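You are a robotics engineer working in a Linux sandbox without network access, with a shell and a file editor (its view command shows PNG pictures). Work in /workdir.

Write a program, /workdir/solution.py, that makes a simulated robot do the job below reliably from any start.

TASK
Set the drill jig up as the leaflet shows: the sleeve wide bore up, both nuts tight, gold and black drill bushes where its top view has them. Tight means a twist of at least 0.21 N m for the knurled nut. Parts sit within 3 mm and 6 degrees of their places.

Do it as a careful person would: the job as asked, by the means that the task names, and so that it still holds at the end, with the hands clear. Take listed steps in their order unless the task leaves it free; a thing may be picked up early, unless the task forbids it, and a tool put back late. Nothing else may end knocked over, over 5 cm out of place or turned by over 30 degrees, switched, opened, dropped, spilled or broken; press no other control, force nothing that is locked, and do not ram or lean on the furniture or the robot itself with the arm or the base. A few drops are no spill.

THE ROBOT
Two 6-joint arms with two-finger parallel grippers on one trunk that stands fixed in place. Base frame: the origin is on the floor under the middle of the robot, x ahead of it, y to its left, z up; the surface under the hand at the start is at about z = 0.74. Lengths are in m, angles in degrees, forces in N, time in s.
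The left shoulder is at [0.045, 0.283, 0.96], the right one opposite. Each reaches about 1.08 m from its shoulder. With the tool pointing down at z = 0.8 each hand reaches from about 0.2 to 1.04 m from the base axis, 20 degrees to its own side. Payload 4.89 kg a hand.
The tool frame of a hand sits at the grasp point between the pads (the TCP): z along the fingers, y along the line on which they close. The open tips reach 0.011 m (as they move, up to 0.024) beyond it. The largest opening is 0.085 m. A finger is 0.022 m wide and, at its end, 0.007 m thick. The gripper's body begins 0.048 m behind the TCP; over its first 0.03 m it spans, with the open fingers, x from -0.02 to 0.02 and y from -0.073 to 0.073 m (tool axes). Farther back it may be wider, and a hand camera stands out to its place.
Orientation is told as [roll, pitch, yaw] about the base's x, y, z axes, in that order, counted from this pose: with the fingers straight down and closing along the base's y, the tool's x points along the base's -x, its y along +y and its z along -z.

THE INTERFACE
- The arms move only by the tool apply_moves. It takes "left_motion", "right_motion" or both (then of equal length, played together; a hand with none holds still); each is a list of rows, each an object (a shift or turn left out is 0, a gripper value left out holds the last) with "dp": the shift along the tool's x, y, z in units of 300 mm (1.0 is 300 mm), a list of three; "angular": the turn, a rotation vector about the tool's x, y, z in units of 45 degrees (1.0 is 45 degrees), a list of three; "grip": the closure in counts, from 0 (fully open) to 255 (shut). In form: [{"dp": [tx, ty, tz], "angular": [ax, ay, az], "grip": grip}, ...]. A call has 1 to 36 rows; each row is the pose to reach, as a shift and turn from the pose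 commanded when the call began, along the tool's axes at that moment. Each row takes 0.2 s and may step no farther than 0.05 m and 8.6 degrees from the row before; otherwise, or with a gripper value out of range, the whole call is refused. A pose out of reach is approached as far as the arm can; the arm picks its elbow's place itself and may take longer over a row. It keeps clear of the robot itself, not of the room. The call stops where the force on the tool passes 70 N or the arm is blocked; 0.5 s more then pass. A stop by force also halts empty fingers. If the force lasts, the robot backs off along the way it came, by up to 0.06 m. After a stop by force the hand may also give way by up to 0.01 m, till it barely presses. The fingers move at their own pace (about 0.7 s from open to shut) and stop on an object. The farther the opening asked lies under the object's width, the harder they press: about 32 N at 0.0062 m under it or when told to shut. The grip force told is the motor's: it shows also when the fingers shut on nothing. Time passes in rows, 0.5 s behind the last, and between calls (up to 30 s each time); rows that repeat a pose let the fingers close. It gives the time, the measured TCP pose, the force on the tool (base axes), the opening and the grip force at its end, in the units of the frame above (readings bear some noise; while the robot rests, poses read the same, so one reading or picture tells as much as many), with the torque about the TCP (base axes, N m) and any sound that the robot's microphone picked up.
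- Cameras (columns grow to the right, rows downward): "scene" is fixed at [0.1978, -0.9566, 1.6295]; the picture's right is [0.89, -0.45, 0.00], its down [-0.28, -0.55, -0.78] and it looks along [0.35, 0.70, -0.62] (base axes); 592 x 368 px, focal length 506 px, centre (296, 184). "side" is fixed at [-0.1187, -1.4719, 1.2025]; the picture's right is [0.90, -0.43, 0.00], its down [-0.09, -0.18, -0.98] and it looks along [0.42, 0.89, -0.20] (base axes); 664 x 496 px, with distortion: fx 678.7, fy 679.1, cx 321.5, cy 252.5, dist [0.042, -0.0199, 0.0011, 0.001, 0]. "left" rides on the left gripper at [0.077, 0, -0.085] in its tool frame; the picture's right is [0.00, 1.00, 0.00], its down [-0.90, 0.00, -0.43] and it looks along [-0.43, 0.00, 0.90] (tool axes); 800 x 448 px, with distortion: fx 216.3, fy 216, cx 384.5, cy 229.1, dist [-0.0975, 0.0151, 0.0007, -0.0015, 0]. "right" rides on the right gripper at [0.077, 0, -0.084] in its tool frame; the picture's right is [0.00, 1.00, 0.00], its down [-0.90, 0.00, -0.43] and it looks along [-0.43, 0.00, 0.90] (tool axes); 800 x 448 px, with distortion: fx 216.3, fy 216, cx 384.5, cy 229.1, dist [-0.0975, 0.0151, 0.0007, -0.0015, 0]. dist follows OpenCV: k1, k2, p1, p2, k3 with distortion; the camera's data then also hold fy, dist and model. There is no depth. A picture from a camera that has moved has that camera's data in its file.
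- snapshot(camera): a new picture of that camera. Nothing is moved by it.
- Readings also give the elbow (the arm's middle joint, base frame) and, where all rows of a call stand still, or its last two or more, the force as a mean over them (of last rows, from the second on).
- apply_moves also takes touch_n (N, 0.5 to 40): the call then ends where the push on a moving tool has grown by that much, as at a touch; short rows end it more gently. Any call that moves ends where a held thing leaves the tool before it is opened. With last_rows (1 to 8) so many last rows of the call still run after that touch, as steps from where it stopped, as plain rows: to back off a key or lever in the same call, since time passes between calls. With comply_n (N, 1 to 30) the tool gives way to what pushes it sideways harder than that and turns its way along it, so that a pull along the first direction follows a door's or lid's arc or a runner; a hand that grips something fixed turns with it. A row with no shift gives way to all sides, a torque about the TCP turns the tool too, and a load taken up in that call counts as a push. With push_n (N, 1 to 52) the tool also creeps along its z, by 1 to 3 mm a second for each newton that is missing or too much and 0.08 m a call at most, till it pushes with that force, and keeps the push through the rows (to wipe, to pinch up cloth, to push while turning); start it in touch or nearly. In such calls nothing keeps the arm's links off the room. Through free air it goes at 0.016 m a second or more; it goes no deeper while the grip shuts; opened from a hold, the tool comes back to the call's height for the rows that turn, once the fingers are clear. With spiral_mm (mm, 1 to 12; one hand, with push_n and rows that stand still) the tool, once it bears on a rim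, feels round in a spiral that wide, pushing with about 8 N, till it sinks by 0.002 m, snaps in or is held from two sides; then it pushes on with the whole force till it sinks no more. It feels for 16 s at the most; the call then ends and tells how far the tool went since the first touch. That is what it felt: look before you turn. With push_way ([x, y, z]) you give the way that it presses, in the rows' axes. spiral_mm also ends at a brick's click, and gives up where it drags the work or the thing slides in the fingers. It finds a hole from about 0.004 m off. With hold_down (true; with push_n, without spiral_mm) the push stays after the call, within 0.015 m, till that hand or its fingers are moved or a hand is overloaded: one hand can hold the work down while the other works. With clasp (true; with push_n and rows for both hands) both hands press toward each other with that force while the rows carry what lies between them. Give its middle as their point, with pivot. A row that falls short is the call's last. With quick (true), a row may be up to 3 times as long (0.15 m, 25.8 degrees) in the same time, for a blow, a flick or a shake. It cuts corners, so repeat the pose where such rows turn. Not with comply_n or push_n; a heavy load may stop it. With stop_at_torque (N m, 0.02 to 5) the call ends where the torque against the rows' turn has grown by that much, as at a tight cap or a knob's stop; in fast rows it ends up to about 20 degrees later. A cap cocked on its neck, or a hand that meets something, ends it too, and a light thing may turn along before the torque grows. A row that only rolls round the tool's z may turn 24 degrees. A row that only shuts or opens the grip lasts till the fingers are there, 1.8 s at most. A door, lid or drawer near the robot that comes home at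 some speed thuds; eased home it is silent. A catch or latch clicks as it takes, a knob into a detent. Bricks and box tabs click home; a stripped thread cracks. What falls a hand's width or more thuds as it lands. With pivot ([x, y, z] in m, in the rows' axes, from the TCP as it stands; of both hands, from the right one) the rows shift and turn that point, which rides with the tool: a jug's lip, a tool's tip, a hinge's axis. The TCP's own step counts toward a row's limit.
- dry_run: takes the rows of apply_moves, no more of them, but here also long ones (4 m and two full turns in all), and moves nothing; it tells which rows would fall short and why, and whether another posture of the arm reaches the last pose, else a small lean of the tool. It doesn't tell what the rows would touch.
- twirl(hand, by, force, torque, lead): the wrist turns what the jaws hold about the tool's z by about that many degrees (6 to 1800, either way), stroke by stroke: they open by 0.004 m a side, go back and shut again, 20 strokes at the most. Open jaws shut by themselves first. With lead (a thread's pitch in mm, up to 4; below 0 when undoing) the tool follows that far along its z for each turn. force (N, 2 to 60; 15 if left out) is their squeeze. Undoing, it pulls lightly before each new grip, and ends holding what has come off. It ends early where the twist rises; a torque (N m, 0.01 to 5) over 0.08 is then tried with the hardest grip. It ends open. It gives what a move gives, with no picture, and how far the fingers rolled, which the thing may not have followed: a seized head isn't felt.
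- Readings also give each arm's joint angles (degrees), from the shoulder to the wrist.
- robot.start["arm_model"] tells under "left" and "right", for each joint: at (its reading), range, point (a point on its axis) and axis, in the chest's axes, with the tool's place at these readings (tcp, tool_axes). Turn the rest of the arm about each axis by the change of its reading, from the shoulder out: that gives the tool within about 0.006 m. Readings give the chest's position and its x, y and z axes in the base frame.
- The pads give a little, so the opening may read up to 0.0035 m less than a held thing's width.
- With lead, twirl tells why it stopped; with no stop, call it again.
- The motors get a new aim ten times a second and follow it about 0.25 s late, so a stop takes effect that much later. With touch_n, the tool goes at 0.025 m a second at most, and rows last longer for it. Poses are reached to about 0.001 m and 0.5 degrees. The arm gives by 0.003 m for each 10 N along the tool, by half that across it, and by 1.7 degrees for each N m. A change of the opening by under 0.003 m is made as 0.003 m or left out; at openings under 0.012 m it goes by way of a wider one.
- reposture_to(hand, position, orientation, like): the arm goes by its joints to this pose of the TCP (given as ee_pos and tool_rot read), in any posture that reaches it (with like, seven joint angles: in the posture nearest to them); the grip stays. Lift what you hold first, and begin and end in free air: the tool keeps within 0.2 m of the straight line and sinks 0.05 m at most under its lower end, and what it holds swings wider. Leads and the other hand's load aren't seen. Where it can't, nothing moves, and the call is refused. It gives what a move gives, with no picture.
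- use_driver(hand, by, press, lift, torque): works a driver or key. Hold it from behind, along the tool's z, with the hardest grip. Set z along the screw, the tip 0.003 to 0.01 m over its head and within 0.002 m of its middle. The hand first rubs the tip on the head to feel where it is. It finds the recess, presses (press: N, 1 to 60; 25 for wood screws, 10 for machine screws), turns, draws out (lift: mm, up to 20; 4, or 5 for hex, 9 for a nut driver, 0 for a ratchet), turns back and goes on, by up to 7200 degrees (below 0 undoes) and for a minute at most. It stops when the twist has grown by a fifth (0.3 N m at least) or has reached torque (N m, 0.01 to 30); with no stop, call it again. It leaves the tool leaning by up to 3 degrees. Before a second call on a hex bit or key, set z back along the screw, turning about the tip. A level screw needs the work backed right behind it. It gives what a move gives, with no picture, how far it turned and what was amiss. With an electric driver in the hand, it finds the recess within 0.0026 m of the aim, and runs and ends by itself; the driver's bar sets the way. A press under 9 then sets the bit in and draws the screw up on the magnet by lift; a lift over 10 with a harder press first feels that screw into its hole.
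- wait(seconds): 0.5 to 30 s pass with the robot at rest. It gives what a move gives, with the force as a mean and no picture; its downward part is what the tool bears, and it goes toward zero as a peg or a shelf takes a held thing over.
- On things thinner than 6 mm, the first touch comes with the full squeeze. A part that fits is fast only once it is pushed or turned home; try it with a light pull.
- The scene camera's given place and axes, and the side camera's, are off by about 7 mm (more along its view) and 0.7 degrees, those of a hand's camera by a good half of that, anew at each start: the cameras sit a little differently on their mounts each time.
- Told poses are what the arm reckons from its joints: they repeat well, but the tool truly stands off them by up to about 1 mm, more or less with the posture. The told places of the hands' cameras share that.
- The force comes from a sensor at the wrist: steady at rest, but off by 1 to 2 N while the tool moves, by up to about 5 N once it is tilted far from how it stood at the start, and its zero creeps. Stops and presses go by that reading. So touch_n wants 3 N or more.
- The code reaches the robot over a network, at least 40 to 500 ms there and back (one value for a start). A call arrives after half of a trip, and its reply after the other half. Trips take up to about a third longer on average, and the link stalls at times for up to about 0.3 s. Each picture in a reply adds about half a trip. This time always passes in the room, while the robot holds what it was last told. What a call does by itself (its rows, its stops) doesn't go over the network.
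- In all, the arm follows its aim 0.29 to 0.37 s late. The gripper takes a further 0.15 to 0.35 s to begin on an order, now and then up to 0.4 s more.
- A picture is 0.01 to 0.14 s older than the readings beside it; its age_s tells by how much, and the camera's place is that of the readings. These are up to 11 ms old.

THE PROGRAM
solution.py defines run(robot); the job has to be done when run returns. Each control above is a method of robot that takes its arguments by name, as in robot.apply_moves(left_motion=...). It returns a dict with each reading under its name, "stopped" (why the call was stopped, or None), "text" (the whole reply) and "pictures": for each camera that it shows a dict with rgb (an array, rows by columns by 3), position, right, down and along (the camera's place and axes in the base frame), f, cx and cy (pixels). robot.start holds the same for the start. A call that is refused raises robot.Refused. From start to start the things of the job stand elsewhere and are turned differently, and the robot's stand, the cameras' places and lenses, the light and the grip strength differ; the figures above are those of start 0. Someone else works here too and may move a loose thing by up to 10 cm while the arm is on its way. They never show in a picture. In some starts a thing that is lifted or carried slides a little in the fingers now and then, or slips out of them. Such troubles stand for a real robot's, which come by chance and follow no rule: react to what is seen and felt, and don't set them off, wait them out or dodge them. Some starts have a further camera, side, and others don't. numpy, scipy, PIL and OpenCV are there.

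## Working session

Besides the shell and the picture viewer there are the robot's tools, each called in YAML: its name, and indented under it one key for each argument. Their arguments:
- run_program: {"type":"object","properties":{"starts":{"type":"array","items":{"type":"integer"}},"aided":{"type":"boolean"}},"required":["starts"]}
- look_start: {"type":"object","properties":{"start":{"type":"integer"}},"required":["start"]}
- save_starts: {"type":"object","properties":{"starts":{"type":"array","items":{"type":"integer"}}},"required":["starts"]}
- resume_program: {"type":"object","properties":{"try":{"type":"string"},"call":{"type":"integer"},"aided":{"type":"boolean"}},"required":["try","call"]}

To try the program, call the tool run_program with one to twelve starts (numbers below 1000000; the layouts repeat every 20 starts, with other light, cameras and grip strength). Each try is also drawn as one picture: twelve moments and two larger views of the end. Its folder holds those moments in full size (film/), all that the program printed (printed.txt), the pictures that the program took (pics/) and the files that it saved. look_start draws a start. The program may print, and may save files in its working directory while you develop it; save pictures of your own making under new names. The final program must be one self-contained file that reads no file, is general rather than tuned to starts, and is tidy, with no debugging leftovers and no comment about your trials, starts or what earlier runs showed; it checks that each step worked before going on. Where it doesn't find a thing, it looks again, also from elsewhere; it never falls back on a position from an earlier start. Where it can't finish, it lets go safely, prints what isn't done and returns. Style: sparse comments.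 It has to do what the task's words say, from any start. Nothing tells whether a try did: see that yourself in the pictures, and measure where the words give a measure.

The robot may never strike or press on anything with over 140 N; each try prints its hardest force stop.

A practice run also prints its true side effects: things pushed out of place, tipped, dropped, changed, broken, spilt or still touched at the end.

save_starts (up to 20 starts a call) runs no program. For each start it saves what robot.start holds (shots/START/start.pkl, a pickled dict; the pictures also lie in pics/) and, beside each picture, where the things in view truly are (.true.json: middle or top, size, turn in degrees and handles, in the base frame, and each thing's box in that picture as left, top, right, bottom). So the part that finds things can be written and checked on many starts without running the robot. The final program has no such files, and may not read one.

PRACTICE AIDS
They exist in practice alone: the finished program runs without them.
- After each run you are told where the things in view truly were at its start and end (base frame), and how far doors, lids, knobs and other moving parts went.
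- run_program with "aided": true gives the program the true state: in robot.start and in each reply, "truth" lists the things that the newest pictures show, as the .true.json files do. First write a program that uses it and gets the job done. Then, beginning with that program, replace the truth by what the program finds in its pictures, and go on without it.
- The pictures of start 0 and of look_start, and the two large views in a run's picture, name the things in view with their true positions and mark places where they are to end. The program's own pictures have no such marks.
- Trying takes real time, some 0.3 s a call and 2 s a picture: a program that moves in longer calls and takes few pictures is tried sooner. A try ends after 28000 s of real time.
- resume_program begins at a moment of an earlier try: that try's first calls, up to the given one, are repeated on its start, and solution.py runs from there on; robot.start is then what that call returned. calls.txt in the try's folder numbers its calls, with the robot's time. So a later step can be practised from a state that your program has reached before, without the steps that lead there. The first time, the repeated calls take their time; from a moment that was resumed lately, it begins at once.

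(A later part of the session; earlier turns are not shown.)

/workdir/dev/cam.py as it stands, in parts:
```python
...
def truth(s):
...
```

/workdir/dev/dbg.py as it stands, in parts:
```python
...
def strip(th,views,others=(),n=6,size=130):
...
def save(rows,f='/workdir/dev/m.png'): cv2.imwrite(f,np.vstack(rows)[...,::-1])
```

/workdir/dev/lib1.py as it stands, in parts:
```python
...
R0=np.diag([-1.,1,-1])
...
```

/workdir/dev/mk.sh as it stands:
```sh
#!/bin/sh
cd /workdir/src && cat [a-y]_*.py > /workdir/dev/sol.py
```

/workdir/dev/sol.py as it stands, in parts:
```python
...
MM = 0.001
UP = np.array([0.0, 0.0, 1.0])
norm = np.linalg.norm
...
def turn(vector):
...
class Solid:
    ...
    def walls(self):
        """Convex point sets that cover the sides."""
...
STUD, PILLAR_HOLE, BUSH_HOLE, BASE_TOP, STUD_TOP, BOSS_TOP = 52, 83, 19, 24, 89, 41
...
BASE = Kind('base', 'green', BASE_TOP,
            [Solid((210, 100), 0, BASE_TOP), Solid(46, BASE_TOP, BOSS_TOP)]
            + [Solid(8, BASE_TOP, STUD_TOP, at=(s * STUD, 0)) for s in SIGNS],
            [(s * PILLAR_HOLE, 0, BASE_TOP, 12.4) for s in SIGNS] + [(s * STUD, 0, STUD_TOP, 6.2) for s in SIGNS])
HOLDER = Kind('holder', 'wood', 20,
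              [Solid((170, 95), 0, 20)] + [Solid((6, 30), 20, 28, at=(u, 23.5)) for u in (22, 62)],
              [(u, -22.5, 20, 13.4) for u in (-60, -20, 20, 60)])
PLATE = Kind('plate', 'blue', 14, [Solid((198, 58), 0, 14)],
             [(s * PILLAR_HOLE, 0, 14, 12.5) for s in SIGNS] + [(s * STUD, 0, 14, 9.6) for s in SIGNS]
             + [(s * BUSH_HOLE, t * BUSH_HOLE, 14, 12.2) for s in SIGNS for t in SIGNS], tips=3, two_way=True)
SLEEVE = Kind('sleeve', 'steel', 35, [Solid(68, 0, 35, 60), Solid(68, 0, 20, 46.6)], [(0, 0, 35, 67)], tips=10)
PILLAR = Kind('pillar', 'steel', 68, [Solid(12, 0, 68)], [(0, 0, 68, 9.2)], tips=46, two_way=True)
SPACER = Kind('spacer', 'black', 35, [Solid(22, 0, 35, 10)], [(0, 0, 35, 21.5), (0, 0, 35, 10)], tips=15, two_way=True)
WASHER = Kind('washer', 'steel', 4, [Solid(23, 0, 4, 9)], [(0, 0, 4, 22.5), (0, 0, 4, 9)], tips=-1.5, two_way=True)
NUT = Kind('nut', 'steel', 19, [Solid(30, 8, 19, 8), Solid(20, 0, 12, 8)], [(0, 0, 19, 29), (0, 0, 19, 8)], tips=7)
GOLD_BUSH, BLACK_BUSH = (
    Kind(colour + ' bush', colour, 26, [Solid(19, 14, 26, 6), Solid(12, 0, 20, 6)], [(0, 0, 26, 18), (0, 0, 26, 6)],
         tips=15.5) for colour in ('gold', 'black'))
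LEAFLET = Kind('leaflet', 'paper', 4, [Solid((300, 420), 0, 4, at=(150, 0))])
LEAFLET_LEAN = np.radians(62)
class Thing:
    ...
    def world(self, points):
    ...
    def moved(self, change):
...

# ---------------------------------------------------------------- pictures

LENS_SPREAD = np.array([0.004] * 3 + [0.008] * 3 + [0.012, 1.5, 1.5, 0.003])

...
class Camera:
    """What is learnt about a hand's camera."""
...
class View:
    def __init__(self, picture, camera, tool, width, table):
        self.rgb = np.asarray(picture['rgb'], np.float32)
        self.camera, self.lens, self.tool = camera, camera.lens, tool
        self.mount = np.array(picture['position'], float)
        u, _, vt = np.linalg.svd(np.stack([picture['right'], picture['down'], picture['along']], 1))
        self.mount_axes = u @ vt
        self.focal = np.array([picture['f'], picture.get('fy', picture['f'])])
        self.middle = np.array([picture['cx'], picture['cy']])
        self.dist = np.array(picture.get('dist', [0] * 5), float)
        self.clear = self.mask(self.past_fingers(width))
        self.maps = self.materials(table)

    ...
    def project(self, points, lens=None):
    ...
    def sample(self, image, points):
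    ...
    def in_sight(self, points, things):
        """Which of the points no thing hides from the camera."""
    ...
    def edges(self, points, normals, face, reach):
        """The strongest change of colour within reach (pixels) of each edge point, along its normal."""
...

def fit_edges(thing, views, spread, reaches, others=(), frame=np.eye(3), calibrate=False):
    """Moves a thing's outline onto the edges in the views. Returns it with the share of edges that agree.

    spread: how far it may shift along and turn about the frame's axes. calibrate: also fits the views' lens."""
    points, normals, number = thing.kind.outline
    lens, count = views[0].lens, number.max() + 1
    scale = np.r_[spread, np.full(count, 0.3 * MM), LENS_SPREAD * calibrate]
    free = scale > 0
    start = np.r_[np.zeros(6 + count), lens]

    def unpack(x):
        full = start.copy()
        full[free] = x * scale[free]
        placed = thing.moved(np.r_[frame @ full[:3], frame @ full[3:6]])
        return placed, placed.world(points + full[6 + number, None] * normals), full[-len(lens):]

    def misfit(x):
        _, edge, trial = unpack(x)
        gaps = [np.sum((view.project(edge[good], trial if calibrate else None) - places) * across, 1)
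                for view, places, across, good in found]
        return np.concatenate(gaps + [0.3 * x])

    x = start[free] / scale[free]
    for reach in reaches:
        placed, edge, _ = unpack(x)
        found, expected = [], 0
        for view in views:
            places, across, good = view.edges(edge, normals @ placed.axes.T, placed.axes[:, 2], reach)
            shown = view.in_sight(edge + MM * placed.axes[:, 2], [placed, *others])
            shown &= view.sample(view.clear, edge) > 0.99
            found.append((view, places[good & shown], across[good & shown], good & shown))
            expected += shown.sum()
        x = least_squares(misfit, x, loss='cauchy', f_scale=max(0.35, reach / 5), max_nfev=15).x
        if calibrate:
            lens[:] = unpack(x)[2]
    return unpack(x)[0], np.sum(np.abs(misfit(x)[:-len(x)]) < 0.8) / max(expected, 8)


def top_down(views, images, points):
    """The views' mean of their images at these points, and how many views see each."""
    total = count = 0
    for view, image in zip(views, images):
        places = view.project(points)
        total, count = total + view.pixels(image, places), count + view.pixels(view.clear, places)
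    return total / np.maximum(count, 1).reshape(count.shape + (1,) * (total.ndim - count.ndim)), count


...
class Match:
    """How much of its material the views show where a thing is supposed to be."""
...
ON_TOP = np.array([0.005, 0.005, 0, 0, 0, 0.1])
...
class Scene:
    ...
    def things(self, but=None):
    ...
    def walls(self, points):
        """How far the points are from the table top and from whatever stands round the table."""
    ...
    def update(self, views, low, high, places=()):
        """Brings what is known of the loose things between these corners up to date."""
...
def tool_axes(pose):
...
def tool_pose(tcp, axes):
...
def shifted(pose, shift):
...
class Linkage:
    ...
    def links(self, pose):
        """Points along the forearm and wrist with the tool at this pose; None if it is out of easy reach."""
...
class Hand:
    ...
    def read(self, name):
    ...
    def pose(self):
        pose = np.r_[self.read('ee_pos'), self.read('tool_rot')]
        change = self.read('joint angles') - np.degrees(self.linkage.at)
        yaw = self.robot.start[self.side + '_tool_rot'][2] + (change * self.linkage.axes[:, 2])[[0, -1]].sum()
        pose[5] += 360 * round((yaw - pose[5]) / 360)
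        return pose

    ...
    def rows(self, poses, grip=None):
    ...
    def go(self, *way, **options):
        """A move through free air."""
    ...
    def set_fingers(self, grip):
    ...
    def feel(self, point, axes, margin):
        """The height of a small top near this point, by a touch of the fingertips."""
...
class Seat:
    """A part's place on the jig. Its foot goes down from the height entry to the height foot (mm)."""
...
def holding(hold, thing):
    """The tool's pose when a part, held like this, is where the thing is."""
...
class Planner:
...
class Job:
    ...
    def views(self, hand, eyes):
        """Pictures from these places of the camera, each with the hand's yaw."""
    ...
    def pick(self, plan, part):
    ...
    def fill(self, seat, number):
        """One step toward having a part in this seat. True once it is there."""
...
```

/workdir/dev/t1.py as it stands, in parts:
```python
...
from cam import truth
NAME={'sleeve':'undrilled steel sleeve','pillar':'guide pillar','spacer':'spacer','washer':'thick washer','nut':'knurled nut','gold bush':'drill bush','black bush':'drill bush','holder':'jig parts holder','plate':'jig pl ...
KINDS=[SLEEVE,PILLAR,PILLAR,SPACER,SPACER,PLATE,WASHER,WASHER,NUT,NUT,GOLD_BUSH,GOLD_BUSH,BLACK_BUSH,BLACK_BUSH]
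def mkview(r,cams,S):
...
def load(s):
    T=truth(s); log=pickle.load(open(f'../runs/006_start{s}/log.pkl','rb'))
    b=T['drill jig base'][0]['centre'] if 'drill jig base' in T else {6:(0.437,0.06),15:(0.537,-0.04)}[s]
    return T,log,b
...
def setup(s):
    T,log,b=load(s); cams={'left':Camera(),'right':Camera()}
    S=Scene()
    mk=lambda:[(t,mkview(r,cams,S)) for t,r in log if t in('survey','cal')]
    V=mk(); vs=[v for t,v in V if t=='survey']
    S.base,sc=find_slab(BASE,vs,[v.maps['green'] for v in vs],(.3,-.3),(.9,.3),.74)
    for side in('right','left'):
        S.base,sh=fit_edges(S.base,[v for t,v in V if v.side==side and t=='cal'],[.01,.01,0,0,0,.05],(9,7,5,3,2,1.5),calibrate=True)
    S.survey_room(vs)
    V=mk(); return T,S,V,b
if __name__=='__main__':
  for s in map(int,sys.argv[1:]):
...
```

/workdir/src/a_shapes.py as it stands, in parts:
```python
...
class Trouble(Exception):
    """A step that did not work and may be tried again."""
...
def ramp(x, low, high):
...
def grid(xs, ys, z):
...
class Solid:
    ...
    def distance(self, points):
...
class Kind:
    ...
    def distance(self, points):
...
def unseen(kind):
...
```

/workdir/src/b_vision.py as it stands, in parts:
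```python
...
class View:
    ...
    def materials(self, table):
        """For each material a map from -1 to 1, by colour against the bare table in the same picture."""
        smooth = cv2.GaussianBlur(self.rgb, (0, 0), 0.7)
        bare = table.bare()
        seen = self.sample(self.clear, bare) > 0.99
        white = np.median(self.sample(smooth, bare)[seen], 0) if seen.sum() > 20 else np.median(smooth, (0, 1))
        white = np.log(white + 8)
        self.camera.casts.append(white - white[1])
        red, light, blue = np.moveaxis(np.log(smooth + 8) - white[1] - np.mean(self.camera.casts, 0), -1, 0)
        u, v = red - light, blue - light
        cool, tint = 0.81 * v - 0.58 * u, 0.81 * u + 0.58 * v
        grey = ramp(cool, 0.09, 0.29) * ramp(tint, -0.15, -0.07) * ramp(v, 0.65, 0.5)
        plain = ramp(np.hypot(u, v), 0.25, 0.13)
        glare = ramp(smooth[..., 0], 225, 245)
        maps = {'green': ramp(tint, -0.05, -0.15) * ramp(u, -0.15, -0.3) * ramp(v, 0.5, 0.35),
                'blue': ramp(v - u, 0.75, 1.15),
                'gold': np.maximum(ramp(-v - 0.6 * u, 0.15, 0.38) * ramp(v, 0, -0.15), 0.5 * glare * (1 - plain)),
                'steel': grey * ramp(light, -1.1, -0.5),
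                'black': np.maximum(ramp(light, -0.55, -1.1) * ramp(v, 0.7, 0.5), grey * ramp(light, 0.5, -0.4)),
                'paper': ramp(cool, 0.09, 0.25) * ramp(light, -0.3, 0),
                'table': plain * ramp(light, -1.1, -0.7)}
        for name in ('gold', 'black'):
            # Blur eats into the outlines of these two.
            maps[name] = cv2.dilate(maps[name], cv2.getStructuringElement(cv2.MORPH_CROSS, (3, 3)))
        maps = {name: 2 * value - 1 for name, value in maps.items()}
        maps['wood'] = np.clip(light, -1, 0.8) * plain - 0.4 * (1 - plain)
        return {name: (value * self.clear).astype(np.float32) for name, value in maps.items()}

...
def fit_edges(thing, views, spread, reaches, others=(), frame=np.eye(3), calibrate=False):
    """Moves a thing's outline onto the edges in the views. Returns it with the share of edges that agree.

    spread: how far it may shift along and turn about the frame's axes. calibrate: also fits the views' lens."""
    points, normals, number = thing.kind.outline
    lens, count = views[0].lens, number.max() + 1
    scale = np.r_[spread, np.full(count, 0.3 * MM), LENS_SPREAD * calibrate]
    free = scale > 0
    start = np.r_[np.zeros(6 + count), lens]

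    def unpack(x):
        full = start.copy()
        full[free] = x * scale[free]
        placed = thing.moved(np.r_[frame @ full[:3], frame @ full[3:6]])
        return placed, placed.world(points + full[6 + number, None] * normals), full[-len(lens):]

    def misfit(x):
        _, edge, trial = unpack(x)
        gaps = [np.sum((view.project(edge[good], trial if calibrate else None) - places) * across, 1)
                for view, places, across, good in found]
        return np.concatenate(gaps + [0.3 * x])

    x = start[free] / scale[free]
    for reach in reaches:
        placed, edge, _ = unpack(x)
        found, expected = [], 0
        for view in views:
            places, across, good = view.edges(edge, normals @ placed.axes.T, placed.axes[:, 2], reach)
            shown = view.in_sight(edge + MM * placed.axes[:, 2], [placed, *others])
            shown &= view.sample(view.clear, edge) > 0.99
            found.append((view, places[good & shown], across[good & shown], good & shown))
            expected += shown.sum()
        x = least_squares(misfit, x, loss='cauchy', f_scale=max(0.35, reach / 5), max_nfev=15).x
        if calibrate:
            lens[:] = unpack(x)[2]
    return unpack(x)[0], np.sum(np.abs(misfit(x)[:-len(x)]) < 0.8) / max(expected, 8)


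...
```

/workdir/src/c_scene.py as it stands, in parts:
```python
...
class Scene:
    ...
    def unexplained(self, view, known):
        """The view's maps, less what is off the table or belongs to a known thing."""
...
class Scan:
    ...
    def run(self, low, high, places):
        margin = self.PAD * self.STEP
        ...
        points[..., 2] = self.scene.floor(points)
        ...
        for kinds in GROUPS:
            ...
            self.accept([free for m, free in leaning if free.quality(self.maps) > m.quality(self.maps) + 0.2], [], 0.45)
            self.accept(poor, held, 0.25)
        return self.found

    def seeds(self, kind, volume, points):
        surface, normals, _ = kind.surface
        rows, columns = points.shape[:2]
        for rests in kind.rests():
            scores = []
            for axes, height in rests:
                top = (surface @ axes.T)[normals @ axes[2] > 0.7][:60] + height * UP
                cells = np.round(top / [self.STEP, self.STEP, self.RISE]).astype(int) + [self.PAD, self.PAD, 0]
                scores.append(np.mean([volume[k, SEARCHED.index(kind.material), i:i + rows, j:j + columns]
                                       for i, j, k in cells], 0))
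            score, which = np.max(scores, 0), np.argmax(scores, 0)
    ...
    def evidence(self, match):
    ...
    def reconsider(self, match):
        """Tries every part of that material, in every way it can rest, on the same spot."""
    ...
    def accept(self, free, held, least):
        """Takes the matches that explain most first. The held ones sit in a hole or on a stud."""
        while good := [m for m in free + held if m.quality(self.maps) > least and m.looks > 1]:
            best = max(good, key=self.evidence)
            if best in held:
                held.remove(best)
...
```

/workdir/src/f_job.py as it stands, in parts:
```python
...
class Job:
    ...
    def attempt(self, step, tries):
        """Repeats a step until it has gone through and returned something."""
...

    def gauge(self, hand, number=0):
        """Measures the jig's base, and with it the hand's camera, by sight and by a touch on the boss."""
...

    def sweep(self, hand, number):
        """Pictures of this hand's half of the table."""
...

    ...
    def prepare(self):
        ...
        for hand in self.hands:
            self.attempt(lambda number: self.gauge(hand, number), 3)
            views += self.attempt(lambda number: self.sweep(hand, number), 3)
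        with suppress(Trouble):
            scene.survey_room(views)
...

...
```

```bash
cd /workdir; python3 - <<'EOF'
p='/workdir/src/b_vision.py'; s=open(p).read()
s=s.replace("self.middle = np.array([picture['cx'], picture['cy']])","self.middle = np.array([picture['cx'], picture['cy']]) - 0.5")
a=s.index("def fit_edges("); b=s.index("def top_down(")
s=s[:a]+'''def fit_edges(thing, views, spread, reaches, others=(), frame=np.eye(3), calibrate=False):
    """Moves a thing's outline onto the edges in the views. Returns it with the share of edges that agree.

    spread: how far it may shift along and turn about the frame's axes. calibrate: also fits the views' lens."""
    points, normals, number = thing.kind.outline
    lens, count = views[0].lens, number.max() + 1
    jitter = np.full(2 * len(views), JIT * (len(views) > 1))
    scale = np.r_[spread, np.full(count, 0.3 * MM), jitter, LENS_SPREAD * calibrate]
    free = scale > 0
    start = np.r_[np.zeros(len(scale) - len(lens)), lens]

    def unpack(x):
        full = start.copy()
        full[free] = x * scale[free]
        placed = thing.moved(np.r_[frame @ full[:3], frame @ full[3:6]])
        edge = placed.world(points + full[6 + number, None] * normals)
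        return placed, edge, full[6 + count:-len(lens)].reshape(-1, 2), full[-len(lens):]

    def gaps(x):
        _, edge, shifts, trial = unpack(x)
        return np.concatenate([np.sum((view.project(edge[good], trial if calibrate else None) + shift - places) * across, 1)
                               for (view, places, across, good), shift in zip(found, shifts)])

    def misfit(x, soft):
        gap = gaps(x)
        return np.r_[np.sign(gap) * soft * np.sqrt(np.log1p((gap / soft) ** 2)), PRI * x]

    x = start[free] / scale[free]
    for reach in reaches:
        placed, edge, _, _ = unpack(x)
        found, expected = [], 0
        for view in views:
            places, across, good = view.edges(edge, normals @ placed.axes.T, placed.axes[:, 2], reach)
            shown = view.in_sight(edge + MM * placed.axes[:, 2], [placed, *others])
            shown &= view.sample(view.clear, edge) > 0.99
            found.append((view, places[good & shown], across[good & shown], good & shown))
            expected += shown.sum()
        x = least_squares(misfit, x, args=[max(0.4, reach / 4)], max_nfev=12).x
        if calibrate:
            lens[:] = unpack(x)[3]
    return unpack(x)[0], np.sum(np.abs(gaps(x)) < 0.8) / max(expected, 8)


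'''+s[b:]
s=s.replace("LENS_SPREAD = ","JIT, PRI = 0.3, 0.6\nLENS_SPREAD = ")
open(p,'w').write(s)
EOF
dev/mk.sh; cd dev; cat > v16.py <<'EOF'
from t1 import *
import sol
D={}
for s in (6,12,13,15,16,17):
  T,log,b=load(s); S=Scene(); cams={'left':Camera(),'right':Camera()}
  D[s]=T,b,cams,[(t,mkview(r,cams,S)) for t,r in log if t in('survey','cal')]
for jit,pri in eval(sys.argv[1]):
 for mode in ('3','7'):
  sol.JIT,sol.PRI=jit,pri; E=[];EB=[];t0=time.time()
  for s,(T,b,cams,V) in D.items():
    base=Thing(BASE,[b[0],b[1],.752],turn(np.pi/2*UP))
    for side in('right','left'):
        cams[side].lens[:]=0
        f,sh=fit_edges(base,[v for t,v in V if v.side==side and (t=='cal' or mode=='7')],[.01,.01,0,0,0,.05],(9,7,5,3,2,1.5),calibrate=True); EB.append((f.centre-base.centre)[:2]*1e3); off=f.centre-base.centre
        for kind in (HOLDER,PLATE):
          t=T[NAME[kind.name]][0]; th=Thing(kind,[*t['centre'][:2],.74+kind.half],turn(np.radians(t['yaw'])*UP))
          for tag,v in V:
            if v.side==side and v.sample(v.clear,th.skin).mean()>.8:
                f,sh=fit_edges(th,[v],ON_TOP,(5,3,1.5),[base])
                if sh>.6: E.append((f.centre-th.centre-off)[:2]*1e3)
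  E=np.array(E); print(jit,pri,mode,len(E),np.round(E.mean(0),2),np.round(E.std(0),2),np.round(np.abs(E).max(0),1),'base',np.round(np.std(EB,0),2),round(time.time()-t0),flush=True)
EOF
export OMP_NUM_THREADS=1 OPENBLAS_NUM_THREADS=1; (python3 v16.py "[(0,.3),(0,1),(0,2)]" > /tmp/a.txt 2>&1 &  python3 v16.py "[(.3,.6),(.3,1.2),(.6,2)]" > /tmp/b.txt 2>&1; wait); cat /tmp/a.txt /tmp/b.txt
```

```text
0 0.3 3 38 [-0.09 -0.2 ] [1.   1.19] [3.3 3.9] base [0.6  0.52] 5
0 0.3 7 39 [-0.01 -0.09] [0.39 0.45] [1.1 1.1] base [0.59 0.53] 8
0 1 3 39 [-0.04 -0.06] [0.56 0.57] [1.4 1.8] base [0.59 0.53] 5
0 1 7 39 [-0.08 -0.03] [0.38 0.4 ] [1.  0.8] base [0.59 0.53] 7
0 2 3 39 [-0.14 -0.07] [0.52 0.54] [1.5 1.3] base [0.59 0.53] 4
0 2 7 39 [-0.15 -0.02] [0.39 0.39] [1.2 0.9] base [0.59 0.53] 7
0.3 0.6 3 38 [ 0.   -0.12] [0.58 0.75] [1.4 2.1] base [0.55 0.51] 6
0.3 0.6 7 39 [-0.02 -0.07] [0.41 0.56] [1.1 1.5] base [0.54 0.51] 12
0.3 1.2 3 39 [-0.07 -0.07] [0.53 0.56] [1.5 1.6] base [0.58 0.52] 5
0.3 1.2 7 39 [-0.09 -0.04] [0.39 0.43] [1.1 1.1] base [0.58 0.52] 11
0.6 2 3 39 [-0.15 -0.09] [0.57 0.59] [1.5 1.2] base [0.57 0.52] 5
0.6 2 7 39 [-0.15 -0.04] [0.39 0.41] [1.2 0.9] base [0.57 0.51] 10
```

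```bash
cd /workdir; python3 - <<'EOF'
p='/workdir/src/b_vision.py'; s=open(p).read()
s=s.replace("JIT, PRI = 0.3, 0.6\n","")
s=s.replace("""    jitter = np.full(2 * len(views), JIT * (len(views) > 1))
    scale = np.r_[spread, np.full(count, 0.3 * MM), jitter, LENS_SPREAD * calibrate]""","""    scale = np.r_[spread, np.full(count, 0.3 * MM), LENS_SPREAD * calibrate]""")
s=s.replace("np.zeros(len(scale) - len(lens))","np.zeros(6 + count)")
s=s.replace("""        edge = placed.world(points + full[6 + number, None] * normals)
        return placed, edge, full[6 + count:-len(lens)].reshape(-1, 2), full[-len(lens):]""","""        return placed, placed.world(points + full[6 + number, None] * normals), full[-len(lens):]""")
s=s.replace("""        _, edge, shifts, trial = unpack(x)
        return np.concatenate([np.sum((view.project(edge[good], trial if calibrate else None) + shift - places) * across, 1)
                               for (view, places, across, good), shift in zip(found, shifts)])""","""        _, edge, trial = unpack(x)
        return np.concatenate([np.sum((view.project(edge[good], trial if calibrate else None) - places) * across, 1)
                               for view, places, across, good in found])""")
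s=s.replace("PRI * x","1.2 * x").replace("placed, edge, _, _ = unpack(x)","placed, edge, _ = unpack(x)").replace("unpack(x)[3]","unpack(x)[2]")
s=s.replace("""        glare = ramp(smooth[..., 0], 225, 245)
""","""        gold = ramp(-v - 0.6 * u, 0.15, 0.38) * ramp(v, 0, -0.15)
        glare = ramp(smooth[..., 0], 215, 240) * (1 - plain) * cv2.dilate(gold, np.ones((19, 19)))
""")
s=s.replace("'gold': np.maximum(ramp(-v - 0.6 * u, 0.15, 0.38) * ramp(v, 0, -0.15), 0.5 * glare * (1 - plain)),","'gold': np.maximum(gold, 0.9 * glare),")
open(p,'w').write(s)
p='/workdir/src/c_scene.py'; s=open(p).read()
s=s.replace("best = max(good, key=self.evidence)\n            if best in held","best = max(good, key=lambda m: self.evidence(m) * (1.4 if m in held else 1))\n            if best in held")
open(p,'w').write(s)
p='/workdir/src/f_job.py'; s=open(p).read()
a=s.index("    def gauge("); b=s.index("    def sweep(")
s=s[:a]+'''    def gauge(self, hand, number):
        """Measures the jig's base, and with it the hand's camera, by sight and touch. Returns the wider views."""
        scene = self.scene
        x, y, _ = scene.base.centre
        height = 0.205 + 0.015 * number
        close = self.views(hand, [(x, y + 0.03, height, -90), (x - 0.07, y, height, 0), (x, y - 0.03, height, 90)])
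        if len(close) < 2:
            raise Trouble("the jig's base can't be seen from near by")
        spread, reaches = [0.01, 0.01, 0, 0, 0, 0.05], (9, 7, 5, 3, 2, 1.5)
        base, share = fit_edges(scene.base, close, spread, reaches, calibrate=True)
        if share < 0.5:
            raise Trouble("the jig's base is not clear")
        boss = base.world((BOSS_TOP * MM - BASE.half) * UP)
        base.centre[2] += hand.feel(boss, base.axes, 0.015) - boss[2]
        wide = self.sweep(hand, number)
        hand.jig, _ = fit_edges(base, close + wide, spread, reaches[2:], calibrate=True)
        scene.base = Thing(BASE, np.mean([other.jig.centre for other in self.hands if other.jig], 0), base.axes)
        scene.level = scene.base.centre[2] - BASE.half
        return wide

'''+s[b:]
s=s.replace("""            self.attempt(lambda number: self.gauge(hand, number), 3)
            views += self.attempt(lambda number: self.sweep(hand, number), 3)
""","""            views += self.attempt(lambda number: self.gauge(hand, number), 3)
""")
open(p,'w').write(s)
EOF
dev/mk.sh; cd dev; sed -i "s/if v.side==side and t=='cal'\]/if v.side==side]/" t1.py
export OMP_NUM_THREADS=1 OPENBLAS_NUM_THREADS=1; (python3 t1.py 6 12 13 > /tmp/a.txt 2>&1 &  python3 t1.py 15 16 17 > /tmp/b.txt 2>&1; wait); cat /tmp/a.txt /tmp/b.txt
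```

```text
== 6 [-1.23 -0.25] [-0.237 -0.596] [0.359 0.596] leaflet [ 0.195 -0.084]
5.1 holder [0.5, 0.3, -4.0] t0/0 q0.00 | sleeve [-1.0, -0.5, 0.5] t0/0 q0.92 | pillar [0.7, -0.3, 0.0] t0/0 q0.84 | pillar [0.4, 0.1, 0.0] t0/0 q0.81 | spacer [-0.4, 0.1, 0.5] t0/0 q0.88 | spacer [-1.4, 0.0, 0.5] t0/0 q0.84 | plate [-0.7, -0.5, 0.0] t0/0 q0.00 | washer [-0.5, 1.0, 0.0] t0/0 q0.87 | washer [0.1, 0.5, 0.0] t0/0 q0.81 | nut [-0.1, 0.8, -0.5] t0/0 q0.98 | nut [0.8, 0.6, -0.5] t0/0 q0.95 | gold bush [-0.5, 0.5, 0.0] t0/0 q0.88 | gold bush [-0.1, 0.5, 0.0] t0/0 q0.86 | black bush [-0.5, 0.1, 0.0] t0/0 q0.83 | black bush [-0.9, 0.3, 0.0] t0/0 q0.82 STRAY []
== 12 [ 0.04 -0.17] [-0.24 -0.6 ] [0.36 0.6 ] leaflet [ 0.205 -0.132]
5.0 holder [-0.8, -0.7, -4.0] t0/0 q0.00 | sleeve [-0.5, -0.5, 0.5] t0/0 q0.87 | pillar [-1.2, -0.5, 0.0] t0/0 q0.87 | pillar [-0.7, -0.3, 0.0] t0/0 q0.79 | spacer [-1.0, 0.3, 0.5] t0/0 q0.87 | spacer [-0.1, -0.4, 0.5] t0/0 q0.84 | plate [-0.1, -0.4, 0.0] t0/0 q0.00 | washer [-0.8, -0.3, 0.0] t0/0 q0.91 | washer [-1.0, 0.1, 0.0] t0/0 q0.88 | nut [-1.2, 0.1, -0.5] t0/0 q0.97 | nut [-1.2, -0.8, -0.5] t0/0 q0.94 | gold bush [-0.2, -0.8, 0.0] t0/0 q0.93 | gold bush [-0.2, -0.2, 0.0] t0/0 q0.88 | black bush [-0.8, -0.9, 0.0] t0/0 q0.86 | black bush [-0.8, -0.5, 0.0] t0/0 q0.82 STRAY []
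== 13 [0.21 0.18] [-0.24 -0.6 ] [0.36  0.596] leaflet [ 0.214 -0.052]
6.0 holder [-0.8, 0.4, -4.0] t0/0 q0.00 | sleeve [0.1, 0.1, 0.5] t0/0 q0.83 | pillar [-0.4, 0.5, 0.0] t0/0 q0.86 | pillar [-1.1, -0.3, 0.0] t0/0 q0.81 | spacer [-0.7, 0.2, 0.5] t0/0 q0.83 | spacer [-0.3, 0.4, 0.5] t0/0 q0.78 | plate [-0.1, -0.1, 0.0] t0/0 q0.00 | washer [-1.3, 0.4, 0.0] t0/0 q0.89 | washer [-1.9, 0.6, 0.0] t0/0 q0.86 | nut [-0.8, 0.1, -0.5] t0/0 q0.97 | nut [-1.5, 1.1, -0.5] t0/0 q0.93 | gold bush [0.1, 0.8, 0.0] t0/0 q0.87 | gold bush [-0.2, 0.3, 0.0] t0/0 q0.62 | black bush [-0.5, 0.1, 0.0] t0/0 q0.82 | black bush [-0.2, 0.8, 0.0] t0/0 q0.72 STRAY []
== 15 [ 0.42 -0.25] [-0.236 -0.596] [0.36 0.6 ] leaflet [ 0.2   -0.036]
5.6 holder [0.2, 0.9, -4.0] t0/0 q0.00 | sleeve [0.8, -0.2, 0.5] t0/0 q0.96 | pillar [0.5, 0.1, 0.0] t0/0 q0.91 | pillar [0.1, 0.3, 0.0] t0/0 q0.86 | spacer [0.4, -0.4, 0.5] t0/0 q0.83 | spacer [0.2, 0.4, 0.5] t0/0 q0.82 | plate [-0.1, -0.4, 0.0] t0/0 q0.00 | washer [-0.1, 1.0, 0.0] t0/0 q0.87 | washer [-0.3, 1.5, 0.0] t0/0 q0.85 | nut [-0.2, 0.9, -0.5] t0/0 q0.99 | nut [-0.2, 0.8, -0.5] t0/0 q0.98 | gold bush [0.2, 0.4, 0.0] t0/0 q0.72 | gold bush [9.4, -7.1, -3.5] t90/0 q0.90 | black bush [0.2, 0.4, 0.0] t0/0 q0.83 | black bush [0.7, 0.1, 0.0] t0/0 q0.75 STRAY []
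== 16 [0.11 0.45] [-0.236 -0.596] [0.36 0.6 ] leaflet [0.21 0.06]
5.7 holder [-0.6, -0.0, -4.0] t0/0 q0.00 | sleeve [-0.5, -0.0, 0.5] t0/0 q0.94 | pillar [0.0, -0.1, 0.0] t0/0 q0.95 | pillar [-0.2, -0.9, 0.0] t0/0 q0.78 | spacer [0.2, 0.5, 0.5] t0/0 q0.82 | spacer [-0.0, 0.5, 0.5] t0/0 q0.80 | plate [0.1, 0.2, 0.0] t0/0 q0.00 | washer [-0.4, 0.4, 0.0] t0/0 q0.90 | washer [-0.8, 0.4, 0.0] t0/0 q0.89 | nut [-0.5, 0.3, -0.5] t0/0 q1.00 | nut [-0.1, 0.2, -0.5] t0/0 q0.97 | gold bush [0.1, 0.2, 0.0] t0/0 q0.91 | gold bush [0.1, 0.5, 0.0] t0/0 q0.85 | black bush [0.4, 0.2, 0.0] t0/0 q0.82 | black bush [0.2, -0.4, 0.0] t0/0 q0.81 STRAY []
== 17 [-0.11  0.26] [-0.236 -0.6  ] [0.36  0.596] leaflet [ 0.208 -0.132]
5.1 holder [0.7, -1.2, -4.0] t0/0 q0.00 | sleeve [-0.6, -0.1, 0.5] t0/0 q0.89 | pillar [1.2, -1.4, 0.0] t0/0 q0.81 | pillar [0.9, -1.5, 0.0] t0/0 q0.80 | spacer [0.1, 0.3, 0.5] t0/0 q0.88 | spacer [-0.6, 0.6, 0.5] t0/0 q0.85 | plate [-0.4, -0.3, 0.0] t0/0 q0.00 | washer [0.2, -1.9, 0.0] t0/0 q0.92 | washer [0.9, -1.3, 0.0] t0/0 q0.88 | nut [1.1, -0.6, -0.5] t0/0 q0.96 | nut [0.5, -0.5, -0.5] t0/0 q0.89 | gold bush [0.8, -2.2, 0.0] t0/0 q0.91 | gold bush [0.5, -1.6, 0.5] t90/90 q0.88 | black bush [0.9, -0.6, 0.0] t0/0 q0.77 | black bush [0.0, -1.2, 0.0] t0/0 q0.77 STRAY []
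```

```bash
cd /workdir/dev; cat > v17.py <<'EOF'
from t1 import *
import dbg
T,S,V,b=setup(15); vs=[v for t,v in V if t=='survey']
S.holder,*S.loose=[unseen(k) for k in [HOLDER]+KINDS]
S.update(vs,S.low,S.high); rows=[]
for p in S.loose:
    if p.kind is GOLD_BUSH: print(p.centre,p.axes[:,2],p.quality); rows.append(dbg.strip(p,vs,size=200,n=4))
print(T['drill bush'])
P=grid(np.arange(.46,.54,.0002),np.arange(-.29,-.21,.0002),.755)
rows.append(np.hstack([v.sample(v.rgb,P)[::-1,::-1][:400,:400] for v in vs[:4]]).clip(0,255).astype(np.uint8))
dbg.save(rows)
EOF
python3 v17.py; grep -i bush ../runs/006_start15/printed.txt | head
```

```text
[ 0.48816602 -0.24162428  0.753     ] [0. 0. 1.] 0.7187762057334466
[ 0.49741602 -0.24912428  0.7495    ] [ 7.89748048e-01 -6.13431349e-01  6.12323400e-17] 0.9038062067290168
[{'name': 'drill bush', 'centre': [0.409, -0.066, 0.753], 'size': [0.019, 0.019, 0.026], 'yaw': 78.0, 'tilt': 0, 'foot_top_z': [0.74, 0.765], 'box': [217, 106, 234, 119]}, {'name': 'drill bush', 'centre': [0.488, -0.242, 0.753], 'size': [0.019, 0.019, 0.026], 'yaw': -70.0, 'tilt': 0, 'foot_top_z': [0.74, 0.765], 'box': [148, 155, 167, 168]}, {'name': 'drill bush', 'centre': [0.509, -0.257, 0.75], 'size': [0.019, 0.019, 0.026], 'yaw': 61.0, 'tilt': 90, 'foot_top_z': [0.74, 0.759], 'box': [151, 165, 164, 179]}, {'name': 'drill bush', 'centre': [0.677, -0.273, 0.753], 'size': [0.019, 0.019, 0.026], 'yaw': 71.0, 'tilt': 0, 'foot_top_z': [0.74, 0.765], 'box': [171, 238, 186, 249]}]
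```

View /workdir/dev/m.png

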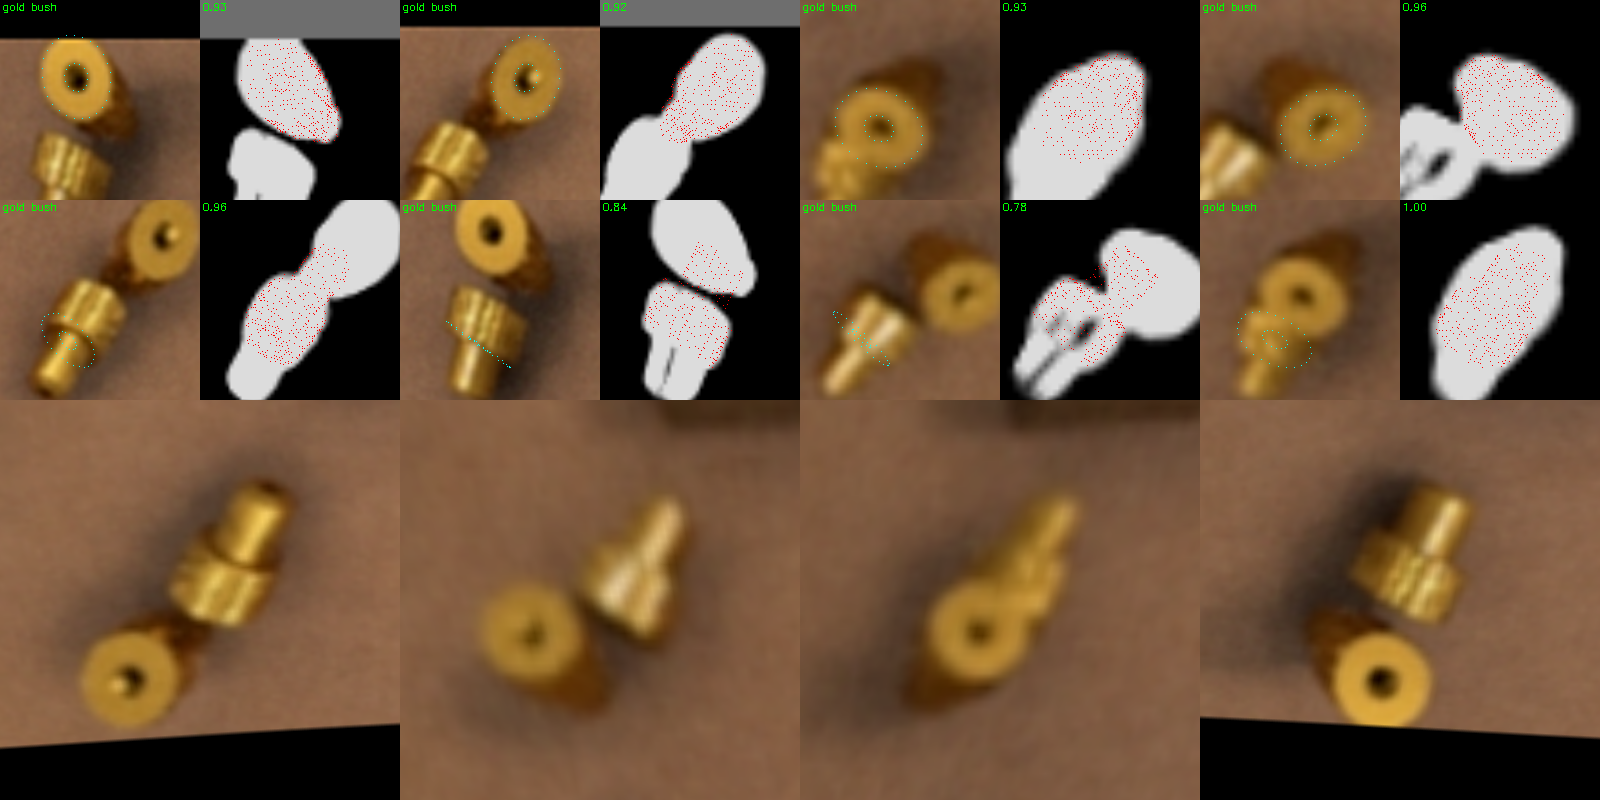

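```bash
cd /workdir; python3 - <<'EOF'
p='/workdir/src/c_scene.py'; s=open(p).read()
s=s.replace("""            self.accept(poor, held, 0.25)
        return self.found
""","""            self.accept(poor, held, 0.25)
            self.untangle([thing for thing in self.found if thing.kind in kinds])
        return self.found

    def untangle(self, things):
        \"\"\"Parts that touch are fitted once more, each with the others taken as given.\"\"\"
        for thing in things:
            if any(other is not thing and other.distance(thing.skin).min() < MM for other in self.found):
                self.found.remove(thing)
                self.known.remove(thing)
                self.maps = {view: self.scene.unexplained(view, self.known) for view in self.views}
                self.accept([], [self.reconsider(Match(thing, self.views, self.known))], 0.25)
""")
open(p,'w').write(s)
EOF
dev/mk.sh; cd dev; python3 t1.py 15
```

```text
== 15 [ 0.42 -0.25] [-0.236 -0.596] [0.36 0.6 ] leaflet [ 0.2   -0.036]
5.9 holder [0.2, 0.9, -4.0] t0/0 q0.00 | sleeve [0.8, -0.2, 0.5] t0/0 q0.96 | pillar [0.5, 0.1, 0.0] t0/0 q0.91 | pillar [0.1, 0.3, 0.0] t0/0 q0.86 | spacer [0.4, -0.4, 0.5] t0/0 q0.83 | spacer [0.2, 0.4, 0.5] t0/0 q0.82 | plate [-0.1, -0.4, 0.0] t0/0 q0.00 | washer [-0.1, 1.0, 0.0] t0/0 q0.87 | washer [-0.3, 1.5, 0.0] t0/0 q0.85 | nut [-0.2, 0.9, -0.5] t0/0 q0.99 | nut [-0.2, 0.8, -0.5] t0/0 q0.98 | gold bush [0.2, 0.4, 0.0] t0/0 q0.72 | gold bush [-0.3, 0.0, -0.5] t90/90 q0.90 | black bush [0.2, 0.4, 0.0] t0/0 q0.83 | black bush [0.7, 0.1, 0.0] t0/0 q0.75 STRAY []
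```

```bash
cd /workdir/dev; cat > p1.py <<'EOF'
from t1 import *
import sol,copy
class Stub:
    class Refused(Exception): pass
    def __init__(s,start):
        s.start=start; s.r={k:v for k,v in start.items() if k!='pictures'}; s.t=0; s.job=None; s.minwall=9
    def apply_moves(s,left_motion=None,right_motion=None,**kw):
        side='left' if left_motion else 'right'; rows=left_motion or right_motion
        assert 1<=len(rows)<=36
        hand=[h for h in s.job.hands if h.side==side][0]
        q=hand.pose; R=tool_axes(q); p0,R0=q[:3],R; pp,Rp=p0,R0
        for r in rows:
            p=p0+R0@np.array(r['dp'])*.3; R=R0@turn(np.radians(45)*np.array(r['angular']))
            if norm(p-pp)>.05 or np.degrees(norm(cv2.Rodrigues(Rp.T@R)[0]))>8.6: raise AssertionError(('row',norm(p-pp),np.degrees(norm(cv2.Rodrigues(Rp.T@R)[0]))))
            s.t+=max(.2,norm(p-pp)/.025) if 'touch_n' in kw else .2
            pp,Rp=p,R
            L=hand.linkage.links(tool_pose(p,R))
            if L is None: s.bad=getattr(s,'bad',0)+1; s.last=np.round(tool_pose(p,R),2)
            else: s.minwall=min(s.minwall,s.job.scene.walls(L).min())
        s.t+=.9
        n=tool_pose(p,R); s.r=dict(s.r); s.r[side+'_ee_pos']=n[:3]; s.r[side+'_tool_rot']=n[3:]
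        j=np.degrees(hand.linkage.at).copy(); j[-1]+=n[5]; s.r[side+'_joint angles']=j
        if 'grip' in r: s.r[side+'_width']=max(.0851-r['grip']*.000333,s.grab.kind.width if r['grip']==255 else 0)
        s.r['stopped']=None; return s.r
    def wait(s,seconds): return s.r
def build(s):
    T=truth(s); st=pickle.load(open(f'../shots/{s}/start.pkl','rb')); rb=Stub(st); job=Job(rb); rb.job=job; S=job.scene
    b=T['drill jig base'][0]['centre'] if 'drill jig base' in T else {6:(0.437,0.06),15:(0.537,-0.04)}[s]
    S.base=Thing(BASE,[b[0],b[1],.752],turn(np.pi/2*UP)); S.low=np.array([b[0]-.236,b[1]-.6]); S.high=np.array([b[0]+.36,b[1]+.6])
    lf=T.get('leaflet',[None])[0]
    S.leaflet=Thing(LEAFLET,[b[0]+.205,lf['centre'][1] if lf else b[1],.74],turn(np.radians(lf['yaw']+90 if lf else 0)*UP)@turn([0,-LEAFLET_LEAN,0]))
    for h in job.hands: h.jig=S.base
    for (a,l),k in {(1,-1):GOLD_BUSH,(-1,1):GOLD_BUSH,(1,1):BLACK_BUSH,(-1,-1):BLACK_BUSH}.items(): job.seats.append(Seat(k,l*19,-a*19,59,73))
    for name,kinds in (('jig parts holder',[HOLDER]),('undrilled steel sleeve',[SLEEVE]),('guide pillar',[PILLAR]*2),('spacer',[SPACER]*2),('jig plate',[PLATE]),('thick washer',[WASHER]*2),('knurled nut',[NUT]*2),('drill bush',[GOLD_BUSH,BLACK_BUSH]*2)):
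        for t,k in zip(T.get(name,[]),kinds):
            A=turn(np.radians(t['yaw'])*UP); c=np.array(t['centre'])
            if t['tilt']>45: A=A@turn([-np.pi/2,0,0]); c[2]=.74+k.width/2
            elif k not in(PILLAR,WASHER): c[2]=.74+k.half
            th=Thing(k,c,A)
            if k is HOLDER: S.holder=th
            else: S.loose.append(th)
    return job,rb
def patch():
    Hand.look=lambda s:True
    Scene.update=lambda *a:None
    Job.sighted=lambda s,t,v:t
    def tighten(s,hand,seat):
        if hand.part: hand.part=None; hand.set_fingers(100); hand.go(shifted(hand.pose,.04*UP)); seat.part.centre[2]-=.008
        return True
    Job.tighten=tighten
    op=Planner.plan
    def plan(s,hands,part,seat):
        t0=time.time(); p=op(s,hands,part,seat); p.hand.robot.grab=part
        o=[t for t in s.scene.things(part)]; g=p.hand.gaps(p.pick,p.opening,o).min()
        q=holding(p.hold,p.target); g2=p.hand.gaps(shifted(q,.0025*UP),part.kind.width+.007,o).min()
        OUT.append(f"{part.kind.name[:5]} {p.hand.side[0]} {p.pick[4]:.0f},{p.pick[5]:.0f}>{q[4]:.0f},{q[5]:.0f} g{g*1e3:.0f}/{g2*1e3:.0f}{'' if p.seated else ' TABLE'}"+(f' {time.time()-t0:.1f}s' if time.time()-t0>1 else '')); return p
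    Planner.plan=plan
OUT=[]
if __name__=='__main__':
    patch()
    for s in map(int,sys.argv[1:]):
        job,rb=build(s); OUT.clear(); t0=time.time()
        for seat in job.seats:
            if not any(p.kind is seat.kind for p in job.scene.loose): continue
            hand=job.attempt(lambda n:job.fill(seat,n),4)
            if seat.kind is NUT: job.tighten(hand,seat)
        print(s,'sim',round(rb.t),'cpu',round(time.time()-t0),'wall',round(rb.minwall,3),getattr(rb,'bad',0),getattr(rb,'last',''),' | '.join(OUT),flush=True)
EOF
export OMP_NUM_THREADS=1 OPENBLAS_NUM_THREADS=1; (python3 p1.py 0 1 2 3 4 5 6 7 8 9 > /tmp/a.txt 2>&1 &  python3 p1.py 10 11 12 13 14 15 16 17 18 19 > /tmp/b.txt 2>&1; wait); cat /tmp/a.txt /tmp/b.txt
```

```text
0 sim 448 cpu 6 wall 0.101 0  sleev l 0,-50>0,-60 g14/15 | pilla r 0,54>0,60 g17/11 | pilla r 0,54>0,60 g24/11 | space l 0,-59>0,-90 g16/9 | space l 0,-60>0,-90 g16/9 | plate l 0,7>0,90 g6/7 | washe r 0,-6>0,-75 g3/1 | washe r 0,-6>0,-75 g8/1 | nut r 0,6>0,-0 g8/16 | nut r 0,-5>0,-0 g8/16 | gold  r 0,54>0,60 g16/4 | gold  r 0,54>0,60 g16/4 | black r 0,-7>0,-75 g16/4 | black r 0,-60>0,-75 g16/4
Trying again: there is no room to grip the black bush.
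Trying again: there is no room to grip the black bush.
Trying again: there is no room to grip the black bush.
Trying again: there is no room to grip the black bush.
Traceback (most recent call last):
  File "/workdir/dev/p1.py", line 65, in <module>
    hand=job.attempt(lambda n:job.fill(seat,n),4)
  File "/workdir/dev/sol.py", line 1190, in attempt
    raise Unfinished('a step failed again and again')
sol.Unfinished: a step failed again and again
10 sim 455 cpu 6 wall 0.08 0  sleev l 0,55>0,60 g14/15 | pilla r 0,-51>0,-60 g18/11 | pilla r 0,-51>0,-60 g24/11 | space l 0,58>0,90 g16/9 | space l 0,53>0,90 g16/9 | plate l 0,-79>0,-90 g6/7 | washe r 0,9>0,75 g2/1 | washe r 0,9>0,75 g8/1 | nut r 0,6>0,-0 g8/16 | nut r 0,7>0,-0 g8/16 | gold  r 0,57>0,60 g16/4 | gold  r 0,53>0,60 g16/4 | black r 0,-58>0,-75 g16/4 | black r 0,-64>0,-75 g16/4
11 sim 503 cpu 6 wall 0.097 20 [ 5.5000e-01 -1.7000e-01  1.0200e+00  0.0000e+00  0.0000e+00 -1.7757e+02] sleev l 0,59>0,60 g14/15 | pilla r 0,-58>0,-60 g18/11 | pilla r 0,-58>0,-60 g24/11 | space r 0,-56>0,-90 g16/9 | space l 0,-58>0,-90 g16/9 | plate l 0,-59>0,-90 g6/7 | washe r 0,2>0,75 g3/1 | washe r 0,2>0,75 g8/1 | nut r 0,1>0,-0 g8/16 | nut r 0,-2>0,-0 g8/16 | gold  r 0,48>0,60 g16/4 | gold  r 0,60>0,60 g16/4 | black r 0,-65>0,-75 g16/4 | black r 0,-56>0,-75 g16/4
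12 sim 453 cpu 6 wall 0.119 0  sleev l 0,42>0,60 g14/15 | pilla r 0,-59>0,-60 g17/11 | pilla r 0,-59>0,-60 g24/11 | space l 0,57>0,90 g16/9 | space l 0,54>0,90 g16/9 | plate l 0,29>0,90 g6/7 | washe r 0,1>0,75 g3/1 | washe r 0,1>0,75 g8/1 | nut r 0,-21>0,-15 g8/16 | nut r 0,13>0,15 g8/16 | gold  r 0,2>0,60 g16/4 | gold  r 0,54>0,60 g16/4 | black r 0,-24>0,-75 g16/4 | black r 0,-58>0,-75 g16/4
13 sim 472 cpu 6 wall 0.113 0  sleev l 0,57>0,60 g14/15 | pilla r 0,-49>0,-60 g18/11 | pilla r 0,56>0,60 g21/11 | space l 0,-54>0,-90 g16/9 | space l 0,56>0,90 g16/9 | plate l 0,-80>0,-90 g6/7 | washe r 0,11>0,75 g2/1 | washe r 0,11>0,75 g8/1 | nut r 0,12>0,15 g8/16 | nut r 0,-3>0,-0 g8/16 | gold  l 0,24>0,60 g16/4 | gold  l 0,49>0,60 g16/4 | black l 0,-61>0,-75 g16/4 | black r 0,-58>0,-75 g16/4
14 sim 452 cpu 6 wall 0.088 0  sleev l 0,-60>0,-60 g14/15 | pilla r 0,-61>0,-60 g21/11 | pilla r 0,-61>0,-60 g27/11 | space l 0,59>0,90 g16/9 | space l 0,-60>0,-90 g16/9 | plate l -15,5>-15,90 g6/7 | washe r 0,14>0,75 g3/1 | washe r 0,14>0,75 g8/1 | nut r 0,2>0,-0 g8/16 | nut r 0,6>0,-0 g8/16 | gold  r 0,51>0,60 g16/4 | gold  r 0,61>0,60 g16/4 | black r 0,-58>0,-75 g16/4 | black r 0,-61>0,-75 g16/4
Traceback (most recent call last):
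  File "/workdir/dev/p1.py", line 65, in <module>
    hand=job.attempt(lambda n:job.fill(seat,n),4)
  File "/workdir/dev/sol.py", line 1190, in attempt
    raise Unfinished('a step failed again and again')
sol.Unfinished: a step failed again and again
```

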